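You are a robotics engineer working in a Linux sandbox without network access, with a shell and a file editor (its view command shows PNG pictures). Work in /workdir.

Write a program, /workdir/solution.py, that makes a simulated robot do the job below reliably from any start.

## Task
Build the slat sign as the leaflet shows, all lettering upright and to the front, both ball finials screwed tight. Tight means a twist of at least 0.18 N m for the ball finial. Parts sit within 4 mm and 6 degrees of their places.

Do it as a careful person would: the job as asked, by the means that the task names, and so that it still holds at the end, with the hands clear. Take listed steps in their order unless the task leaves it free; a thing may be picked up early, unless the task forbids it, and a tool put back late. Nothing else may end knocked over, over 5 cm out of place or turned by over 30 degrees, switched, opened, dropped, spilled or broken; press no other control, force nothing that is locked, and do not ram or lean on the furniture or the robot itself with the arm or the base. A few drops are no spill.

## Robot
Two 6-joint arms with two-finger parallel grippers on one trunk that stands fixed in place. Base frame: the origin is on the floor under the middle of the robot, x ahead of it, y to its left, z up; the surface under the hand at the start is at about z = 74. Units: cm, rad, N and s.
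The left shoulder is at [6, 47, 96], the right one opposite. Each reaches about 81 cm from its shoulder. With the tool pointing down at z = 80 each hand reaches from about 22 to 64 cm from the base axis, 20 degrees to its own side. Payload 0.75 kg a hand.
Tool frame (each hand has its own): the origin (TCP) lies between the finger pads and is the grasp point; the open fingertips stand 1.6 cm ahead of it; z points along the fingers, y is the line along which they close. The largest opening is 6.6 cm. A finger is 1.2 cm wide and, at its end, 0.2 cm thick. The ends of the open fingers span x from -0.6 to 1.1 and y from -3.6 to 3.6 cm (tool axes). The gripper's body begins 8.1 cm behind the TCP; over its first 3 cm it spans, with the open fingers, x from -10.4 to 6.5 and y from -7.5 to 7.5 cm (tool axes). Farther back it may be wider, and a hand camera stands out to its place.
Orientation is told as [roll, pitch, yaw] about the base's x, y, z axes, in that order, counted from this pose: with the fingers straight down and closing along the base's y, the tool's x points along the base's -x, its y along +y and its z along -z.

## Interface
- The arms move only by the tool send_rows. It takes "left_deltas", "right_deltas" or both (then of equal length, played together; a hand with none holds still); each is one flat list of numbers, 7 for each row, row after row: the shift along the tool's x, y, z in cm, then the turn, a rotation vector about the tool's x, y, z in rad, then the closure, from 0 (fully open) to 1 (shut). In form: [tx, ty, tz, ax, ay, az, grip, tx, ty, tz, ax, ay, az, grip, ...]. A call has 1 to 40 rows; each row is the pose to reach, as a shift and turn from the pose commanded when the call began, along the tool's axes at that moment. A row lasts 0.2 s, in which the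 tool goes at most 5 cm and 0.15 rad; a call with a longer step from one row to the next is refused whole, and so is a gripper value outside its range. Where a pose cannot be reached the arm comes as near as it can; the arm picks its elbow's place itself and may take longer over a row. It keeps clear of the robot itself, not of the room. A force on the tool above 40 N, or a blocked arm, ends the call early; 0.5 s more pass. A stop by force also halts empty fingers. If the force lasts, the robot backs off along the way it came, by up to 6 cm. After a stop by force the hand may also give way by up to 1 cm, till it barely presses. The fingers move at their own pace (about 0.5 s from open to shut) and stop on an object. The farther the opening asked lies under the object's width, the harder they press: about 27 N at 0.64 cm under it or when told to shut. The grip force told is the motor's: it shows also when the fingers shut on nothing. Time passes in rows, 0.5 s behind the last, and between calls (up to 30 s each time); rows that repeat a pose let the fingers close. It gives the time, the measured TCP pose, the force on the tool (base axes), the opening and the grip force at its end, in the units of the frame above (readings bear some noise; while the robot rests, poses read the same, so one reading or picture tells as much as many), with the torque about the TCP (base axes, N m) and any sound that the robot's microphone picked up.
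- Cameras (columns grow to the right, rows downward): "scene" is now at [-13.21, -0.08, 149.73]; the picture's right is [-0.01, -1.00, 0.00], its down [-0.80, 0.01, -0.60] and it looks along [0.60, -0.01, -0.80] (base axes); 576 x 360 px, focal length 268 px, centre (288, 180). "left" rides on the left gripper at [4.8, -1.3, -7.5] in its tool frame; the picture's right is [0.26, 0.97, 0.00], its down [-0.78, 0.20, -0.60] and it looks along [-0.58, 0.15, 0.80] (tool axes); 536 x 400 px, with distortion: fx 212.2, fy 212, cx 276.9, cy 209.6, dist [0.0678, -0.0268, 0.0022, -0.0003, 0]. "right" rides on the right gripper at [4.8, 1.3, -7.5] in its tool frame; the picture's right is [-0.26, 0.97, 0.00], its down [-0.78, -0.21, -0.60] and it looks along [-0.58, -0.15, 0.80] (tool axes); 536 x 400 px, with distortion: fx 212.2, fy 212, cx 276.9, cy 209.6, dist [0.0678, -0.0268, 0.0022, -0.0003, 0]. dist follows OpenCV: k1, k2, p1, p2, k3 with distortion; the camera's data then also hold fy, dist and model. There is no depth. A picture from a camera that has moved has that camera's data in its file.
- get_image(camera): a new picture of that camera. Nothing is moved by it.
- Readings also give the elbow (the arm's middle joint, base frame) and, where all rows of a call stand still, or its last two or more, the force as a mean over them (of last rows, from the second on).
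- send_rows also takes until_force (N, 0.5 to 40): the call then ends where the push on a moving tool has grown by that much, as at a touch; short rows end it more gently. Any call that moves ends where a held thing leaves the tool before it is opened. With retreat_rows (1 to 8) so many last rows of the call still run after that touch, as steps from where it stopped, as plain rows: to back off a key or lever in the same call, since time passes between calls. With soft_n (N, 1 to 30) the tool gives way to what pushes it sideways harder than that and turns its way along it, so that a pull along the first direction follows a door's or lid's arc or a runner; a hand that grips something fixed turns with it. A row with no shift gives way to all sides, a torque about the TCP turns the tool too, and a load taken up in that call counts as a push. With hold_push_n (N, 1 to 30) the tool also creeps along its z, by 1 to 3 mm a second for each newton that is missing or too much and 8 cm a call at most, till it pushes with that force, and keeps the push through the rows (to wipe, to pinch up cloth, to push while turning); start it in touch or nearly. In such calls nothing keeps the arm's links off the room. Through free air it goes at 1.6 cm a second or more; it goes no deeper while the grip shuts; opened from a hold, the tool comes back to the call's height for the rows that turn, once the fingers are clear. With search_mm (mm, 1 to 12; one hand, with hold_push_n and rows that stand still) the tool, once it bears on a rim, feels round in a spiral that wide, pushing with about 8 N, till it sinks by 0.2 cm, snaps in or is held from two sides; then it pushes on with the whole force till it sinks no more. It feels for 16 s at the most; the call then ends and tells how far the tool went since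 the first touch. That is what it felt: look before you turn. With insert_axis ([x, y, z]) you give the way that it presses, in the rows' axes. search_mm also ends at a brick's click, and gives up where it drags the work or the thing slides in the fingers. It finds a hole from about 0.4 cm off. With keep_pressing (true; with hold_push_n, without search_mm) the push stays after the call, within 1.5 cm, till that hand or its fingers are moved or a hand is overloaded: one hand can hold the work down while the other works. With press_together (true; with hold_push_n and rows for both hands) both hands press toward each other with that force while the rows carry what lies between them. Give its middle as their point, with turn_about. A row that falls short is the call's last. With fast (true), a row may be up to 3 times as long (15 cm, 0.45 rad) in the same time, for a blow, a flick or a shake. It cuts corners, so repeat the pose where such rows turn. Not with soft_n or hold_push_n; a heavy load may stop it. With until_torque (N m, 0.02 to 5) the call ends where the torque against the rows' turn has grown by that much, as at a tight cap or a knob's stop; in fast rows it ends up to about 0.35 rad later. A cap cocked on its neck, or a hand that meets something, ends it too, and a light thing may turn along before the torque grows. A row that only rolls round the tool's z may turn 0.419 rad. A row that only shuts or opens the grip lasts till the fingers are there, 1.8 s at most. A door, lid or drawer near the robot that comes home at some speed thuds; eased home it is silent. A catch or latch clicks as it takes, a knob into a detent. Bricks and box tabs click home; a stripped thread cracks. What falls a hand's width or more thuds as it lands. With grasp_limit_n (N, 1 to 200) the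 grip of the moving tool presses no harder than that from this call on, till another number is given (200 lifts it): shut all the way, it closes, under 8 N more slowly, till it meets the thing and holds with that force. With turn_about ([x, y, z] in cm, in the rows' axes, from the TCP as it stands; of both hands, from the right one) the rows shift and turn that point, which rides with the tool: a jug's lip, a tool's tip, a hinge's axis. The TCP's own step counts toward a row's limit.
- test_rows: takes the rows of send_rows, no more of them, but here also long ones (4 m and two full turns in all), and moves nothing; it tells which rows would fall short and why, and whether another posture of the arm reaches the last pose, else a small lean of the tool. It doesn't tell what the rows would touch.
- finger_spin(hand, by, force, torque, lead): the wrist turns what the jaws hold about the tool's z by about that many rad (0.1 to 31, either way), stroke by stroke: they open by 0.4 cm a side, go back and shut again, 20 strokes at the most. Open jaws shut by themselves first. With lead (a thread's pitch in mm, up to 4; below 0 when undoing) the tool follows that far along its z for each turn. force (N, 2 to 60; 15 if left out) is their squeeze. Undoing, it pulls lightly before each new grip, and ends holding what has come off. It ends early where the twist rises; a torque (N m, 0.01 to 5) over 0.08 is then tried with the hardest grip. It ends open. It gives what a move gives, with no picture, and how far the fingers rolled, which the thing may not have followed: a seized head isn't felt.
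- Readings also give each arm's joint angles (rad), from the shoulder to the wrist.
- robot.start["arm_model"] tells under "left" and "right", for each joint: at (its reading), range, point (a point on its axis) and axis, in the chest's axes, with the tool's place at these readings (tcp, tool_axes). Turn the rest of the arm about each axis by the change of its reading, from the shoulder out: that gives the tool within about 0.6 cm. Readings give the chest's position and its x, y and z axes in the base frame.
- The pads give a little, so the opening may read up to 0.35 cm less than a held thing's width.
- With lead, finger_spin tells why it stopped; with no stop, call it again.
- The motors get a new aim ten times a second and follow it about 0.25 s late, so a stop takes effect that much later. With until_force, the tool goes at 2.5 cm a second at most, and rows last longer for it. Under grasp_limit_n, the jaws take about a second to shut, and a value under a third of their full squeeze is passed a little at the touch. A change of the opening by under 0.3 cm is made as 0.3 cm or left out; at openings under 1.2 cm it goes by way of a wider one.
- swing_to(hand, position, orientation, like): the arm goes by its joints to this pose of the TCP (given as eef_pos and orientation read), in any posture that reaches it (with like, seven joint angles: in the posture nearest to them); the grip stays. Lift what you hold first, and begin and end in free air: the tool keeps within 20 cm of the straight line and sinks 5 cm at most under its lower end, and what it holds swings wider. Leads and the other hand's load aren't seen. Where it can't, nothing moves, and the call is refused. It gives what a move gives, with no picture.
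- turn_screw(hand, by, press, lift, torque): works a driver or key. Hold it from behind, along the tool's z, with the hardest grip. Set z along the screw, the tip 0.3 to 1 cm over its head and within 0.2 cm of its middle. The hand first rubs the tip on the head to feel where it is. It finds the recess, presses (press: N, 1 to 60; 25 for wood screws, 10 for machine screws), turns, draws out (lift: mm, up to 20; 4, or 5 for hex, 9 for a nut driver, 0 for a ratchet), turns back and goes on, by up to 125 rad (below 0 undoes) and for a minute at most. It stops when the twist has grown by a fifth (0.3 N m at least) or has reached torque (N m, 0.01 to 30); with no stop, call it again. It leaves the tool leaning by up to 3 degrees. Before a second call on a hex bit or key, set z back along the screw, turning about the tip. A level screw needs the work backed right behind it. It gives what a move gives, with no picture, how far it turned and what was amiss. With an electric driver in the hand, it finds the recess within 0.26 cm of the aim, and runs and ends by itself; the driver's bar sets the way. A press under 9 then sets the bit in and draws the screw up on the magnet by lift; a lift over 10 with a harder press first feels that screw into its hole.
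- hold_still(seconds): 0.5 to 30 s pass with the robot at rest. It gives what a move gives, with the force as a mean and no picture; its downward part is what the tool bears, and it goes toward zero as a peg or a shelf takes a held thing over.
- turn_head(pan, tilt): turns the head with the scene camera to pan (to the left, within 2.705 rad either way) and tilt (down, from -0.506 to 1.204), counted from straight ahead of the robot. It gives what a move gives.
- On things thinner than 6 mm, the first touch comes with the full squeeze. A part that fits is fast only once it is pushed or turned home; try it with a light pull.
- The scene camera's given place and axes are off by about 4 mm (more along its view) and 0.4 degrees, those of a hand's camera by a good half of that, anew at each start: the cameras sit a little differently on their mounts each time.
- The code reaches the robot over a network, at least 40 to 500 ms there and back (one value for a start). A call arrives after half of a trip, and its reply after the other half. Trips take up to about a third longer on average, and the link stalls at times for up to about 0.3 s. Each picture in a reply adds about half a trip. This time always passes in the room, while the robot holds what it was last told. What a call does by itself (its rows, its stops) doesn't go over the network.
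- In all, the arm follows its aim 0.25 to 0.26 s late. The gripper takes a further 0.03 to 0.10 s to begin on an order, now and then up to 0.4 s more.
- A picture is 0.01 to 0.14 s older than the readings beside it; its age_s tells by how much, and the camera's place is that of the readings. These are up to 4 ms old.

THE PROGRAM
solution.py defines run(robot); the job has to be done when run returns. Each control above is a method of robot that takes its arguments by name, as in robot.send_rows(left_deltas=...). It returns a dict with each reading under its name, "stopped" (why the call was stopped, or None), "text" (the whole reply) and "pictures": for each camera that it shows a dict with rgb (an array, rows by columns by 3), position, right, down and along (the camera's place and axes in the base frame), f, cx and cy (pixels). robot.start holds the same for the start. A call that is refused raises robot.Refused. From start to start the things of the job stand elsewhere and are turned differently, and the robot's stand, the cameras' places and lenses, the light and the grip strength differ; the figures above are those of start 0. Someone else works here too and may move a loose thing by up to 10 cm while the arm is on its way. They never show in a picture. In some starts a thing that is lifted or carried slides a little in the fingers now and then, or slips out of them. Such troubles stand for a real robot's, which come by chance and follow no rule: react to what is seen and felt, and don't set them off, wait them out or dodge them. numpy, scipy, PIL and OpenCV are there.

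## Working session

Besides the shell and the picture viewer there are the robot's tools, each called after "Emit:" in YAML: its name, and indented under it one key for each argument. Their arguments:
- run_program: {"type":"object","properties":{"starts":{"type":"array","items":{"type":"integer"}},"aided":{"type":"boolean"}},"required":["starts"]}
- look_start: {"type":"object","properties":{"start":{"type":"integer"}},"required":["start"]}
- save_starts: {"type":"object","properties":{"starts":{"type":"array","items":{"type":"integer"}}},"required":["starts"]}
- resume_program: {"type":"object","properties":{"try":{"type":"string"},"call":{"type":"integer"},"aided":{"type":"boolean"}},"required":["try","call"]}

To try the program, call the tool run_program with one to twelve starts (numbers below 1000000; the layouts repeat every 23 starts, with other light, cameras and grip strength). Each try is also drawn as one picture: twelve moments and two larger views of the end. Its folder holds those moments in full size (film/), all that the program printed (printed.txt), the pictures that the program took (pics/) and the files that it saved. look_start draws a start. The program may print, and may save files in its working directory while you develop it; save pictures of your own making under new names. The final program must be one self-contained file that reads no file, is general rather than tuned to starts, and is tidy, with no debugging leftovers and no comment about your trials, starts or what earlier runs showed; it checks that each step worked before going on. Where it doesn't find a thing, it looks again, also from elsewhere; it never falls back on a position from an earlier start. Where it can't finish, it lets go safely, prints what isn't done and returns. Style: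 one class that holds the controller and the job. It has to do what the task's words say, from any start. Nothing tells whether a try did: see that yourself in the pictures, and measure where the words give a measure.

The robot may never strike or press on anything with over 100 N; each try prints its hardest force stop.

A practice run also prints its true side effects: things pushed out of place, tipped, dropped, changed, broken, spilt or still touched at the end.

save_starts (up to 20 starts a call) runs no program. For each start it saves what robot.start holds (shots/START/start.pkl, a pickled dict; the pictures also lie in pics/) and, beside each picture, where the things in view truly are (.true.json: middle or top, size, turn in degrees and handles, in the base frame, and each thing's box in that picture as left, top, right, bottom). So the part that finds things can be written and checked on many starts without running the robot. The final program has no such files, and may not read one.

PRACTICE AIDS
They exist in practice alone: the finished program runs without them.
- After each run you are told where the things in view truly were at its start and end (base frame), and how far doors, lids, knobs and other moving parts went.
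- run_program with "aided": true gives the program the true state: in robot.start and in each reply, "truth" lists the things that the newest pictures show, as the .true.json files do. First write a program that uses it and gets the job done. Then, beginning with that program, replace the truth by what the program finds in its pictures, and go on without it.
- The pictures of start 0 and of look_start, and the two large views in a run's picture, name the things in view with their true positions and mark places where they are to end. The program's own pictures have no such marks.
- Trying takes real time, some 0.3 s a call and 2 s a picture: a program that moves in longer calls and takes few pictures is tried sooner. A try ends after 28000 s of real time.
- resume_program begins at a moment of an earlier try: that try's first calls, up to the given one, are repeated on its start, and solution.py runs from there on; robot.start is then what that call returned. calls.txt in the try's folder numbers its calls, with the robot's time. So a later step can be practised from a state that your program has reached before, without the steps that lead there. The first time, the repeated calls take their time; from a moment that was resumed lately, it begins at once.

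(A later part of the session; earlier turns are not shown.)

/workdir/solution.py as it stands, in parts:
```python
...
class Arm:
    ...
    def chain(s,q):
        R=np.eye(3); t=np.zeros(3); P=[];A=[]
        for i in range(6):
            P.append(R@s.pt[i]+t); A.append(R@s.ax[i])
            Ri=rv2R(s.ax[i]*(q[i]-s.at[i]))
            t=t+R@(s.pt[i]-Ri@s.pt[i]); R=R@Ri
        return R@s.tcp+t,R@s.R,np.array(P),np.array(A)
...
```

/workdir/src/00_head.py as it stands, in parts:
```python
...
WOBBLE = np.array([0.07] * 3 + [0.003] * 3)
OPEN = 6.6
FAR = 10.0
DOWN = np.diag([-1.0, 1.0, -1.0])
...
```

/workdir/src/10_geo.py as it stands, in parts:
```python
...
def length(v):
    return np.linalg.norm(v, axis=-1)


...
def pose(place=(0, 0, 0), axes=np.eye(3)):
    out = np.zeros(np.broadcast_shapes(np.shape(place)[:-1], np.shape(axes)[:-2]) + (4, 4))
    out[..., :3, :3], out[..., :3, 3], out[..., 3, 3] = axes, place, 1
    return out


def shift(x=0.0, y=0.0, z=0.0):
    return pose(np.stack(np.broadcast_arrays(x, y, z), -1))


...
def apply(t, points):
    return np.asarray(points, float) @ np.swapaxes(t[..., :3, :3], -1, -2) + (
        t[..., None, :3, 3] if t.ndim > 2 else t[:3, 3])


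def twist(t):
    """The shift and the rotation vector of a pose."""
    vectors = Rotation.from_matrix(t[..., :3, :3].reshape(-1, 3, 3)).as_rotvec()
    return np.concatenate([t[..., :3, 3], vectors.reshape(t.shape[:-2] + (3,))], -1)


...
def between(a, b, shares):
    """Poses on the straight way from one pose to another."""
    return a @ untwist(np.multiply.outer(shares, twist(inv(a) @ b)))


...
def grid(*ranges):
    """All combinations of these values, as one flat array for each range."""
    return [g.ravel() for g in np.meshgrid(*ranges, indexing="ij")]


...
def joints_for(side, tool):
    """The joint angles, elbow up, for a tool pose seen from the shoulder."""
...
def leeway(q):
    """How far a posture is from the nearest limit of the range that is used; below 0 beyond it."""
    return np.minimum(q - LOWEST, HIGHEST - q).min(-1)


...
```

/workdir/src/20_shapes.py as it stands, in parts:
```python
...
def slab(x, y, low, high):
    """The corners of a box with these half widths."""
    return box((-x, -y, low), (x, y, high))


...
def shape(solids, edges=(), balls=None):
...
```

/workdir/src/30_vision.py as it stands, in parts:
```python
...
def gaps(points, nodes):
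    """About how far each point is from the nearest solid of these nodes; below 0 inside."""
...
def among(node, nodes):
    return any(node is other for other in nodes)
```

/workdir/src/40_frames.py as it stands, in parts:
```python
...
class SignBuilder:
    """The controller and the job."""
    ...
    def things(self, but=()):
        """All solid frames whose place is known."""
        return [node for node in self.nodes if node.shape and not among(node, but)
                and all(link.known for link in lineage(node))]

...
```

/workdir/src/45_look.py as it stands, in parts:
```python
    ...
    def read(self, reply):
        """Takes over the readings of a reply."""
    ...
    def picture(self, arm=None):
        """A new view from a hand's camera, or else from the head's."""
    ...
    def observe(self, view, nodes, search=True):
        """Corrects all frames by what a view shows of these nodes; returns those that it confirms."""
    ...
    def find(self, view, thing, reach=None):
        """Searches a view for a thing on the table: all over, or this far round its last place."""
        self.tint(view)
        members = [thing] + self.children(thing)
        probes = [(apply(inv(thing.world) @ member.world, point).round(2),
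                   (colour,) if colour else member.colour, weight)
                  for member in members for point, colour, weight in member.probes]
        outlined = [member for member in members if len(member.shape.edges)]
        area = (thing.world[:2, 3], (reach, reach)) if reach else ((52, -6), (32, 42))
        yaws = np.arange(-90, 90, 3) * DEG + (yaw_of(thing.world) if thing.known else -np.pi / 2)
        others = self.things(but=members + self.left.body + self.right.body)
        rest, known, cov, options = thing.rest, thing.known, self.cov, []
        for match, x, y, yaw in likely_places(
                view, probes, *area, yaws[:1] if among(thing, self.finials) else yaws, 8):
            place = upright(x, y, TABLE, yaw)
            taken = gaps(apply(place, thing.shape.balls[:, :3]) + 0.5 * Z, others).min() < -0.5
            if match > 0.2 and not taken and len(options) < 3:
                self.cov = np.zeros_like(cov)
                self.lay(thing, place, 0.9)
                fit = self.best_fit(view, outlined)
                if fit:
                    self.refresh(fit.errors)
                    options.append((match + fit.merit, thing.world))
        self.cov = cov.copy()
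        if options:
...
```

```bash
cd /workdir && df -h . | tail -1 && python - <<'E'
s=open('src/45_look.py').read()
s=s.replace('''but=members + self.left.body + self.right.body)''','''but=[self.table, *members, *self.left.body, *self.right.body])''')
s=s.replace('''            taken = gaps(apply(place, thing.shape.balls[:, :3]) + 0.5 * Z, others).min() < -0.5
''','''            balls = thing.shape.balls
            taken = (gaps(apply(place, balls[:, :3]), others) < balls[:, 3] / 2).any()
''')
open('src/45_look.py','w').write(s)
s=open('src/00_head.py').read()
s=s.replace("OPEN = 6.6\n","LEVERS = np.array([45, 45, 35, 18, 20, 10])\nOPEN = 6.6\n")
open('src/00_head.py','w').write(s)
E
cat > src/50_move.py <<'E'
    # --------------------------------------------------------------------------------- moving

    def posture(self, arm, tools):
        """The joint readings at which the hand truly is at these poses."""
        return joints_for(arm.side, inv(arm.base.world) @ tools @ inv(arm.hand.rest)) - arm.offsets

    def clearance(self, arm, q, ignore=(), width=None):
        """How much room the arm and its load have in each of these postures."""
        frames = arm.base.world @ chain(arm.side, np.reshape(q, (-1, 6)) + arm.offsets)
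        spare = np.array([0, 0, 0, 1])
        half = (arm.width if width is None else width) / 2
        balls = [finger.shape.balls + (0, side * half, 0, 0)
                 for finger, side in zip(arm.fingers, (1, -1))]
        balls.append(arm.hand.shape.balls + 0.3 * spare)
        if arm.held:
            load = arm.held.shape.balls
            balls.append(np.c_[apply(arm.held.rest, load[:, :3]), load[:, 3]])
        balls, forearm = np.concatenate(balls), arm.links[1].shape.balls + spare
        points = np.concatenate([apply(frames[:, 6], balls[:, :3]),
                                 apply(frames[:, 2], forearm[:, :3])], 1)
        room = np.minimum(gaps(points, self.things([*arm.body, *arm.other.body, arm.held, *ignore])),
                          gaps(points, [n for n in arm.other.body if not among(n, ignore)]) - 1.5)
        return (room - np.r_[balls[:, 3], forearm[:, 3]]).min(1)

    def choose(self, arm, paths, costs, need=0.1, enough=1.0, count=1, **options):
        """The cheapest of these joint paths that are in reach and have room, by their indices."""
        reach = leeway(paths).min(1)
        costs = costs + 40 * np.maximum(0.2 - reach, 0)
        order = np.flatnonzero((reach > 0) & (np.abs(np.diff(paths, axis=1)) < 0.6).all((1, 2)))
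        order, totals = order[np.argsort(costs[order])], {}
        for batch in np.array_split(order, len(order) // 60 + 1):
            if not len(batch) or (np.array([*totals.values()]) <= costs[batch[0]]).sum() >= count:
                break
            room = self.clearance(arm, paths[batch], **options).reshape(len(batch), -1).min(1)
            totals.update({i: costs[i] + 10 * max(1 - r / enough, 0)
                           for i, r in zip(batch, room) if r > need})
        return sorted(totals, key=totals.get)[:count]

    def route(self, arm, goal):
        """Joint postures that lead to a goal through free air, or None."""
        ends = np.array([arm.q, goal])
        tools = (arm.base.world @ chain(arm.side, ends + arm.offsets))[:, 6]
        ups, backs = grid([0, 5, 12, 22], [0, 5, 12])
        lifts = self.posture(arm, shift(z=ups[1:]) @ tools[:, None] @ shift(z=-backs[1:]))
        strays = (ends[0] + self.random.random((120, 1)) * (ends[1] - ends[0])
                  + self.random.normal(size=(120, 6)) * (0.3, 0.3, 0.3, 0.4, 0.4, 0.5)
                  - (0, 0.25, 0.1, 0, 0, 0))
        stops = np.concatenate([lifts.reshape(-1, 6), strays])
        stops = stops[leeway(stops) > 0]
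        stops = np.concatenate([ends, stops[self.clearance(arm, stops) > 1.5]])
        spans = length((stops[:, None] - stops) * LEVERS)
        tight = self.clearance(arm, ends)

        def free(a, b):
            way = np.linspace(stops[a], stops[b], int(spans[a, b] / 1.2) + 2)
            need = (tight + 0.12 * length((way[:, None] - ends) * LEVERS)).min(1).clip(max=2) - 0.15
            return all((self.clearance(arm, way[k]) > need[k]).all()
                       for k in (slice(len(way) // 2 % 5, None, 5), slice(None)))

        queue, done = [(0.0, 0.0, [0])], set()
        for _ in range(1500):
            while queue and queue[0][2][-1] in done:
                heapq.heappop(queue)
            if not queue:
                break
            _, cost, way = heapq.heappop(queue)
            if len(way) == 1 or free(*way[-2:]):
                if way[-1] == 1:
                    return stops[way]
                done.add(way[-1])
                for stop in set(range(len(stops))) - done:
                    total = cost + spans[way[-1], stop] + 3
                    heapq.heappush(queue, (total + 1.3 * spans[stop, 1], total, way + [stop]))
        return None

    def send(self, arm, aims, **options):
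        """Commands these joint angles, row by row."""
        tools = chain(arm.side, aims)[:, 6]
        for first in range(0, len(tools), 40):
            rows = twist(inv(arm.aim) @ tools[first:first + 40])
            rows = np.c_[rows, np.full(len(rows), arm.closure)]
            self.read(self.robot.send_rows(**{arm.name + "_deltas": rows.ravel().tolist()}, **options))
            arm.aim = tools[first:first + 40][-1]
            if self.reply["stopped"]:
                arm.aim = chain(arm.side, arm.q)[6]
                return False
        return True

    def follow(self, arm, way, pace=3.0, free=True, ease=True, **options):
        """Moves through these postures, `pace` cm a row, with sag and friction made good.

        In free air the joints' lag is measured, too. The last row takes the strain off them.
        """
        start = arm.q
        way = np.concatenate([[start], np.reshape(way, (-1, 6))])
        marks = np.r_[0, np.cumsum(length(np.diff(way, axis=0) * LEVERS) + 1e-9)]
        shares = np.linspace(0, 1, int(marks[-1] / pace * (1.25 if ease else 1)) + 2)
        if ease:
            shares = np.interp(shares, [0, 0.12, 0.85, 1], [0, 0.06, 0.94, 1])
        path = np.stack([np.interp(shares * marks[-1], marks, joint) for joint in way.T], 1)
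        steps = np.diff(path, axis=0)
        heading = np.sign(steps) * (np.abs(steps) * len(steps) * LEVERS > 0.012)
        rest = path[1:] - sag(arm.side, path[1:]) + arm.drag[:, 0]
        aims = rest + heading * arm.drag[:, 1]
        if not self.send(arm, np.concatenate([aims, aims[[-1, -1]], rest[-1:]]), **options):
            return False
        if free:
            self.learn_drag(arm, aims[-1], heading[-1], start)
        return True

    def learn_drag(self, arm, aim, heading, start):
        """Updates each joint's steady lag and its friction band by how far it fell short."""
        change = min(1.0, length(arm.q - start) / 0.6)
        arm.drag_cov += np.diag([2e-3, 1.5e-3]) ** 2 * (change + 0.03)
        stuck = np.abs(arm.q - start) < 1e-4
        lags = aim - arm.q + sag(arm.side, arm.q) + 6e-4 * heading * stuck
        for j in np.flatnonzero(heading):
            row = np.array([1, heading[j]])
            gain = arm.drag_cov[j] @ row / (row @ arm.drag_cov[j] @ row + 4e-4 ** 2)
            arm.drag[j] += gain * np.clip(lags[j] - row @ arm.drag[j], -0.012, 0.012)
            arm.drag_cov[j] -= np.outer(gain, row @ arm.drag_cov[j])
        arm.drag[:, 1] = arm.drag[:, 1].clip(0, 0.025)

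    def slide(self, arm, tool, pace=1.0, **options):
        """Moves the hand straight to a pose."""
        way = self.posture(arm, between(arm.hand.world, tool, np.linspace(0, 1, 9)[1:]))
        return leeway(way).min() > -0.15 and self.follow(arm, way, pace, **options)

    def settle(self, arm, goal, node=None, within=0.03, tries=5):
        """Brings the hand, or the part in it, to a pose in free air; returns how far off it stays."""
        node = node or arm.hand
        points = node.shape.points if node is arm.held else slab(1, 1, 0, 1.6)
        for left in range(tries, -1, -1):
            miss = length(apply(goal, points) - apply(node.world, points)).max()
            if miss < within or not left:
                return miss
            self.slide(arm, goal @ inv(node.world) @ arm.hand.world, 1.5)

    def travel(self, arm, goal):
        """Goes to a posture by a free way, if need be with the other arm out of the way."""
        way = self.route(arm, goal)
        if way is None and self.park(arm.other):
            way = self.route(arm, goal)
        return way is not None and self.follow(arm, way[1:], 2.6)

    def park(self, arm):
        """Draws an arm back to its own side, out of the head's view of the work."""
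        goal = self.posture(arm, pose((24, 52 * arm.side, 107), DOWN))
        if length(goal - arm.q) < 0.1:
            return True
        way = self.route(arm, goal)
        return way is not None and self.follow(arm, way[1:], 2.6)

    def anchor(self, arm, place):
        """Sends an arm to a place by its joints, which also makes its commanded pose known."""
        self.read(self.robot.swing_to(hand=arm.name, position=list(place), orientation=[0, 0, 0]))
        arm.aim = inv(arm.shoulder) @ pose(place, DOWN)

    def grip(self, arm, width, **options):
        """Sets the fingers' opening; 0 shuts them with full force."""
        arm.closure = 1 - width / OPEN
        rows = [0.0] * 6 + [arm.closure]
        self.read(self.robot.send_rows(**{arm.name + "_deltas": rows * 2}, **options))

E
cat > tools/build.py <<'E'
import sys,glob
src=''.join(open(f).read() for f in sorted(glob.glob('/workdir/src/*.py')))
if len(sys.argv)>1: src+='\n\n'+open('/workdir/tools/harness.py').read()+'\n\n'+open(sys.argv[1]).read()
open('/workdir/solution.py','w').write(src)
compile(src,'solution','exec'); print(len(src.splitlines()),'lines')
E
cat > tools/harness.py <<'E'
import pickle, time, traceback
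np.set_printoptions(precision=2, suppress=True, linewidth=200)
class Recorder:
    def __init__(s, robot):
        s.robot=robot; s.start=robot.start; s.Refused=robot.Refused; s.log=[('start',{},robot.start)]; s.truth={}
    def __getattr__(s, name):
        f=getattr(s.robot,name)
        def call(**kw):
            try: r=f(**kw)
            except s.Refused as e:
                s.log.append((name,kw,'REFUSED '+str(e))); print('#',len(s.log)-1,name,'REFUSED',e); raise
            c=dict(r)
            if r.get('pictures'): c['pictures']={k:{**p,'rgb':cv2.imencode('.png',np.asarray(p['rgb']))[1]} for k,p in r['pictures'].items()}
            s.log.append((name,kw,c))
            if r.get('truth'): s.truth=r['truth']
            if r.get('stopped'): print('#',len(s.log)-1,name,'STOPPED',r['stopped'])
            extra=[l for l in r.get('text','').split('\n') if l and not l.startswith(('clock','left_','right_','chest','head pan','taken'))]
            if extra: print('#',len(s.log)-1,name,' | '.join(extra)[:400])
            return r
        return call
def run(robot):
    r=robot if getattr(robot,'replay',False) else Recorder(robot); t0=time.process_time()
    try: main(r)
    except Exception: print(traceback.format_exc())
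    finally:
        print('calls',len(r.log),'cpu',round(time.process_time()-t0))
        if r is not robot: pickle.dump(r.log,open('log.pkl','wb'))
E
cat > tmp/x1.py <<'E'
def main(robot):
    b=SignBuilder(robot)
    for a in b.arms: b.observe(a.view,a.fingers)
    for a in b.arms: b.anchor(a,(24,52*a.side,107))
    b.read(robot.turn_head(pan=0,tilt=.85)); v=b.picture()
    for th in [b.spacer_rack,b.slat_rack,b.foot,b.post_rack,b.star_rack,b.leaflet,b.rail,*b.finials]:
        if not b.find(v,th): print('   NOT FOUND',th.name)
    rng=np.random.default_rng(0)
    for a in b.arms:
        for k in range(4):
            T=pose((rng.uniform(28,45),a.side*rng.uniform(0,20),rng.uniform(88,102)),rot(Z*rng.uniform(-1,1))@rot(Y*rng.uniform(-.6,0))@DOWN)
            q=b.posture(a,T)
            if leeway(q)<0: continue
            t0=time.process_time(); ok=b.travel(a,q); print(a.name,'travel',ok,round(time.process_time()-t0,2),'q',q)
            for i in range(5):
                print('   err mrad',(a.q-q)*1e3,'tool',twist(inv(T)@a.hand.world)[:3]*10,'dead',a.drag[:,1]*1e3)
                b.follow(a,q)
            for dz in(-1,-1,2):
                T=shift(z=dz)@T; b.slide(a,T,.5); print('   dz',dz,(a.q-b.posture(a,T))*1e3,(a.hand.world-T)[:3,3]*10)
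            q0=a.q; b.read(robot.hold_still(seconds=5)); print('   creep',(a.q-q0)*1e3)
        b.park(a)
    b.grip(a,3.); print(a.width); b.grip(a,0); print(a.width)
E
python tools/build.py tmp/x1.py
```

```text
/dev/vda        252G  1.8G   80G   3% /
1178 lines
```

Emit:
run_program:
  starts: [0]

```text
start 0: the program crashed; ended at 36 s after 16 calls; force stops 0; side effects: none; picture: runs/010_start0/film.png
truly, at the start (base frame, cm): sign foot middle [63.0, -7.2, 75.8], turned -77.0 degrees; grooved post middle [66.1, 19.7, 86.5], turned -79.0 degrees; grooved post middle [67.6, 11.8, 86.5], turned 101.0 degrees; spacer strip middle [37.9, -31.7, 75.6], turned -87.0 degrees; green slat middle [46.9, 15.3, 75.9], turned -80.0 degrees; spacer strip middle [41.8, -31.5, 75.6], turned -87.0 degrees; blue slat middle [35.1, 13.3, 75.9], turned -80.0 degrees; spacer strip middle [45.7, -31.2, 75.6], turned -87.0 degrees; white slat middle [50.8, 16.0, 75.9], turned -80.0 degrees; spacer strip middle [49.6, -31.0, 75.6], turned -87.0 degrees; yellow slat middle [39.0, 14.0, 75.9], turned -80.0 degrees; spacer strip middle [53.5, -30.8, 75.6], turned -87.0 degrees; red slat middle [42.9, 14.7, 75.9], turned -80.0 degrees; cross rail middle [50.2, -6.5, 74.7], turned -99.0 degrees; red star middle [64.0, -33.4, 77.3], turned -77.0 degrees; white star middle [65.6, -40.2, 77.3], turned -77.0 degrees
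truly, at the end (base frame, cm): sign foot middle [63.0, -7.2, 75.8], turned -77.0 degrees; grooved post middle [66.1, 19.7, 86.5], turned -79.0 degrees; grooved post middle [67.6, 11.8, 86.5], turned 101.0 degrees; spacer strip middle [37.9, -31.7, 75.6], turned -87.0 degrees; green slat middle [46.9, 15.3, 75.9], turned -80.0 degrees; spacer strip middle [41.8, -31.5, 75.6], turned -87.0 degrees; blue slat middle [35.1, 13.3, 75.9], turned -80.0 degrees; spacer strip middle [45.7, -31.2, 75.6], turned -87.0 degrees; white slat middle [50.8, 16.0, 75.9], turned -80.0 degrees; spacer strip middle [49.6, -31.0, 75.6], turned -87.0 degrees; yellow slat middle [39.0, 14.0, 75.9], turned -80.0 degrees; spacer strip middle [53.5, -30.8, 75.6], turned -87.0 degrees; red slat middle [42.9, 14.7, 75.9], turned -80.0 degrees; cross rail middle [50.2, -6.5, 74.7], turned -99.0 degrees; red star middle [64.0, -33.4, 77.3], turned -77.0 degrees; white star middle [65.6, -40.2, 77.3], turned -77.0 degrees
l True 0.02 q [ 0.9   0.61  1.26  0.01  1.16 -0.07]
   err mrad [-1.3  -5.07  3.06  2.19 -0.81  0.78] tool [ 0.16  0.26 -1.79] dead [ 5.42 11.62  8.98  1.29  1.73  4.75]
   err mrad [ 0.61  2.68 -4.14 -3.98 -4.77  2.16] tool [-1.88  0.53  0.25] dead [ 5.26 10.93  7.89  0.    4.1   4.75]
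   err mrad [-0.07 -0.47 10.05 -0.64 -0.57  0.06] tool [ 3.05 -0.03  2.51] dead [ 5.23 10.73  2.93  0.24  4.25  4.78]
   err mrad [-0.47 -0.83  3.85 -0.46  4.   -0.36] tool [1.94 0.21 0.62] dead [ 5.23 11.02  4.36  0.24  4.25  4.78]
   err mrad [ 2.21 -1.38 -3.12 -0.06  1.53  2.19] tool [-0.94 -1.11 -1.57] dead [ 4.42 11.4   3.48  0.24  4.83  4.78]
   dz -1 [ 0.3   1.62 -9.22  0.48  0.65  0.1 ] [ 1.32 -2.06  1.96]
   dz -1 [ 0.62  3.08 -5.89  1.67  8.96 -0.15] [-0.68 -0.16 -0.04]
   dz 2 [-0.87  4.1  -2.07  2.14  0.15 -1.79] [ 0.22 -0.16 -1.54]
   creep [-0.24 -0.78  0.69  0.03  0.1  -0.25]
Traceback (most recent call last):
  File "solution.py", line 1150, in run
    try: main(r)
         ~~~~^^^
  File "solution.py", line 1170, in main
    t0=time.process_time(); ok=b.travel(a,q); print(a.name,'travel',ok,round(time.process_time()-t0,2),'q',q)
                               ~~~~~~~~^^^^^
  File "solution.py", line 1105, in travel
    return way is not None and self.follow(arm, way[1:], 2.6)
                               ~~~~~~~~~~~^^^^^^^^^^^^^^^^^^^
  File "solution.py", line 1066, in follow
    if not self.send(arm, np.concatenate([aims, aims[[-1, -1]], rest[-1:]]), **options):
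           ~~~~~~~~~^^^^^^^^^^^^^^^^^^^^^^^^^^^^^^^^^^^^^^^^^^^^^^^^^^^^^^^^^^^^^^^^^^^
  File "solution.py", line 1043, in send
    self.read(self.robot.send_rows(**{arm.name + "_deltas": rows.ravel().tolist()}, **options))
              ~~~~~~~~~~~~~~~~~~~~^^^^^^^^^^^^^^^^^^^^^^^^^^^^^^^^^^^^^^^^^^^^^^^^^^^^^^^^^^^^
Refused: row 2 steps farther than a row can; nothing moved

Traceback (most recent call last):
  File "solution.py", line 1153, in run
    print('calls',len(r.log),'cpu',round(time.process_time()-t0))
                  ~~~^^^^^^^
TypeError: object of type 'function' has no len()
```

```bash
cd /workdir && wc -l src/* tools/* && cat src/00_head.py src/10_geo.py
```

```text
   54 src/00_head.py
  132 src/10_geo.py
  189 src/20_shapes.py
  220 src/30_vision.py
  167 src/40_frames.py
  199 src/45_look.py
  164 src/50_move.py
   53 tools/base.py
    5 tools/build.py
   21 tools/dev.py
   44 tools/dims.py
   27 tools/harness.py
   33 tools/kin.py
   33 tools/lib.py
   16 tools/mont.py
   36 tools/ov.py
    9 tools/showlog.py
 1402 total
"""Builds the slat sign with two arms.

Parts, arms and cameras are frames in one tree, with one joint Gaussian over their errors. Each
picture corrects it by laying the edges of the parts' known shapes on the edges that show. Moves
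are planned in joint space against the same shapes. Units are cm, rad, N and s.
"""
import heapq
import itertools
from types import SimpleNamespace

import cv2
import numpy as np
from scipy.optimize import linear_sum_assignment
from scipy.spatial import ConvexHull
from scipy.spatial.transform import Rotation

X, Y, Z = np.eye(3)
DEG = np.pi / 180
TABLE = 74.0

# The arms.
JOINTS = [0, 1, 3, 4, 5, 6]
UPPER_ARM, FOREARM, HAND = np.array([5.95, 0, 30.0]), 30.0, 19.97
LOWEST = np.array([-2.0, -1.7, 0.36, -2.4, 0.22, -2.9])
HIGHEST = np.array([2.0, 1.15, 2.95, 2.4, 2.1, 2.9])
MASSES = np.array([0.79, 0.32, 0.41, 0.115, 0.6])
GIVE = np.array([3, 3, 3, 12, 15, 30]) * 1e-3
STICKING = np.array([5, 10, 8, 2, 2, 5]) * 1e-3
WOBBLE = np.array([0.07] * 3 + [0.003] * 3)
LEVERS = np.array([45, 45, 35, 18, 20, 10])
OPEN = 6.6
FAR = 10.0
DOWN = np.diag([-1.0, 1.0, -1.0])

# The kit, and its order in the leaflet: slats from the bottom up, stars from left to right.
SLATS = ("green", "blue", "white", "yellow", "red")
STARS = ("red", "white", "blue")
FOOT_HEIGHT, POST_X, POST_HEIGHT, TENON, STUD = 3.6, 8.9, 18.6, 2.6, 2.4
SLAT_HEIGHT, SPACER_HEIGHT, RAIL_HEIGHT, STAR_PITCH = 2.9, 0.8, 1.4, 4.8

# Colours, as ranges of (brightness, red over green, blue over green), in logs against the table's.
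TINTS = {
    "brown": ((-1.3, 0.0, -0.16), (-0.3, 0.28, 0.1)),
    "wood": ((-1.2, -0.05, -0.45), (0.1, 0.25, -0.075)),
    "post": ((-1.4, 0.02, -0.6), (-0.17, 0.3, -0.11)),
    "dark": ((-4, -0.5, -0.35), (-0.62, 0.25, 0.5)),
    "white": ((-0.6, -0.4, 0.05), (1.5, -0.04, 0.34)),
    "red": ((-2.2, 0.33, -0.4), (0.1, 3, 0.5)),
    "green": ((-2.2, -3, -0.45), (0.1, -0.22, 0.15)),
    "blue": ((-2.2, -2, 0.33), (0.2, 0, 3)),
    "yellow": ((-1.4, -0.15, -3), (0.4, 0.22, -0.36)),
}


# ---------------------------------------------------------------------------------------------
# Poses and kinematics. Most of these functions take stacks of their arguments, too.

def unit(v):
    v = np.asarray(v, float)
    return v / np.maximum(np.linalg.norm(v, axis=-1, keepdims=True), 1e-12)


def length(v):
    return np.linalg.norm(v, axis=-1)


def wrap(angle, period=2 * np.pi):
    return (angle + period / 2) % period - period / 2


def rot(vector):
    """The matrix of a rotation vector."""
    vector = np.asarray(vector, float)
    matrices = Rotation.from_rotvec(vector.reshape(-1, 3)).as_matrix()
    return matrices.reshape(vector.shape + (3,))


def pose(place=(0, 0, 0), axes=np.eye(3)):
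    out = np.zeros(np.broadcast_shapes(np.shape(place)[:-1], np.shape(axes)[:-2]) + (4, 4))
    out[..., :3, :3], out[..., :3, 3], out[..., 3, 3] = axes, place, 1
    return out


def shift(x=0.0, y=0.0, z=0.0):
    return pose(np.stack(np.broadcast_arrays(x, y, z), -1))


def turn(axis, angle):
    return pose(axes=rot(np.multiply.outer(angle, axis)))


def upright(x, y, z, yaw):
    return shift(x, y, z) @ turn(Z, yaw)


def inv(t):
    back = np.swapaxes(t[..., :3, :3], -1, -2)
    return pose(-(back @ t[..., :3, 3:])[..., 0], back)


def apply(t, points):
    return np.asarray(points, float) @ np.swapaxes(t[..., :3, :3], -1, -2) + (
        t[..., None, :3, 3] if t.ndim > 2 else t[:3, 3])


def twist(t):
    """The shift and the rotation vector of a pose."""
    vectors = Rotation.from_matrix(t[..., :3, :3].reshape(-1, 3, 3)).as_rotvec()
    return np.concatenate([t[..., :3, 3], vectors.reshape(t.shape[:-2] + (3,))], -1)


def untwist(v):
    v = np.asarray(v, float)
    return pose(v[..., :3], rot(v[..., 3:]))


def between(a, b, shares):
    """Poses on the straight way from one pose to another."""
    return a @ untwist(np.multiply.outer(shares, twist(inv(a) @ b)))


def screws(t):
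    """How the six small motions of a frame look in the base frame."""
    axes = t[:3, :3]
    return np.block([[axes, np.cross(t[:3, 3], axes.T).T], [0 * axes, axes]])


def yaw_of(t):
    return np.arctan2(t[..., 1, 0], t[..., 0, 0])


def grid(*ranges):
    """All combinations of these values, as one flat array for each range."""
    return [g.ravel() for g in np.meshgrid(*ranges, indexing="ij")]


def joint_axes(side):
    return np.array([-side * Z, Y, Y, -side * Z, Y, -side * Z])


def chain(side, q):
    """The frames of the six joints and of the tool, seen from the shoulder (left: side = 1)."""
    steps = 0 * Z, 0 * Z, UPPER_ARM, FOREARM * Z, 0 * Z, 0 * Z
    frames = [np.eye(4)]
    for step, axis, angle in zip(steps, joint_axes(side), np.moveaxis(q, -1, 0)):
        frames.append(frames[-1] @ pose(step, rot(np.multiply.outer(angle, axis))))
    return np.stack(frames[1:] + [frames[-1] @ shift(z=HAND)], -3)


def joints_for(side, tool):
    """The joint angles, elbow up, for a tool pose seen from the shoulder."""
    x, y, z = np.moveaxis(tool[..., :3, 3] - HAND * tool[..., :3, 2], -1, 0)
    upper, crank = length(UPPER_ARM), np.arctan2(UPPER_ARM[0], UPPER_ARM[2])
    cosine = (x * x + y * y + z * z - upper ** 2 - FOREARM ** 2) / (2 * upper * FOREARM)
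    bend, swing = np.arccos(np.clip(cosine, -1, 1)), np.arctan2(y, x)
    lift = np.arctan2(np.hypot(x, y), z) - np.arctan2(np.sin(bend), upper / FOREARM + np.cos(bend))
    m = inv(turn(Z, swing) @ turn(Y, lift + bend)) @ tool
    return np.stack([-side * swing, lift - crank, bend + crank,
                     -side * np.arctan2(m[..., 1, 2], m[..., 0, 2]),
                     np.arccos(np.clip(m[..., 2, 2], -1, 1)),
                     -side * np.arctan2(m[..., 2, 1], -m[..., 2, 0])], -1)


def leeway(q):
    """How far a posture is from the nearest limit of the range that is used; below 0 beyond it."""
    return np.minimum(q - LOWEST, HIGHEST - q).min(-1)


def joint_screws(side, frames):
    axes = np.einsum("...jab,jb->...ja", frames[..., :6, :3, :3], joint_axes(side))
    return np.concatenate([np.cross(frames[..., :6, :3, 3], axes), axes], -1)


def sag(side, q):
    """How far the arm's own weight turns each of its soft joints."""
    frames = chain(side, q)
    shoulder, elbow, wrist, tool = (frames[..., j, :3, 3] for j in (1, 2, 3, 6))
    middles = np.stack([0.3 * shoulder + 0.7 * elbow, 0.6 * elbow + 0.4 * wrist,
                        0.15 * elbow + 0.85 * wrist, 0.7 * wrist + 0.3 * tool,
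                        0.53 * wrist + 0.47 * tool - frames[..., 6, :3, 0]], -2)
    weights = np.outer(MASSES, -9.81 * Z) + 0 * middles
    loads = np.concatenate([weights, np.cross(middles, weights)], -1)
    carried = np.triu(np.ones((6, 6)))[:, 1:] @ loads
    return GIVE * (joint_screws(side, frames) * carried).sum(-1) / 100
```

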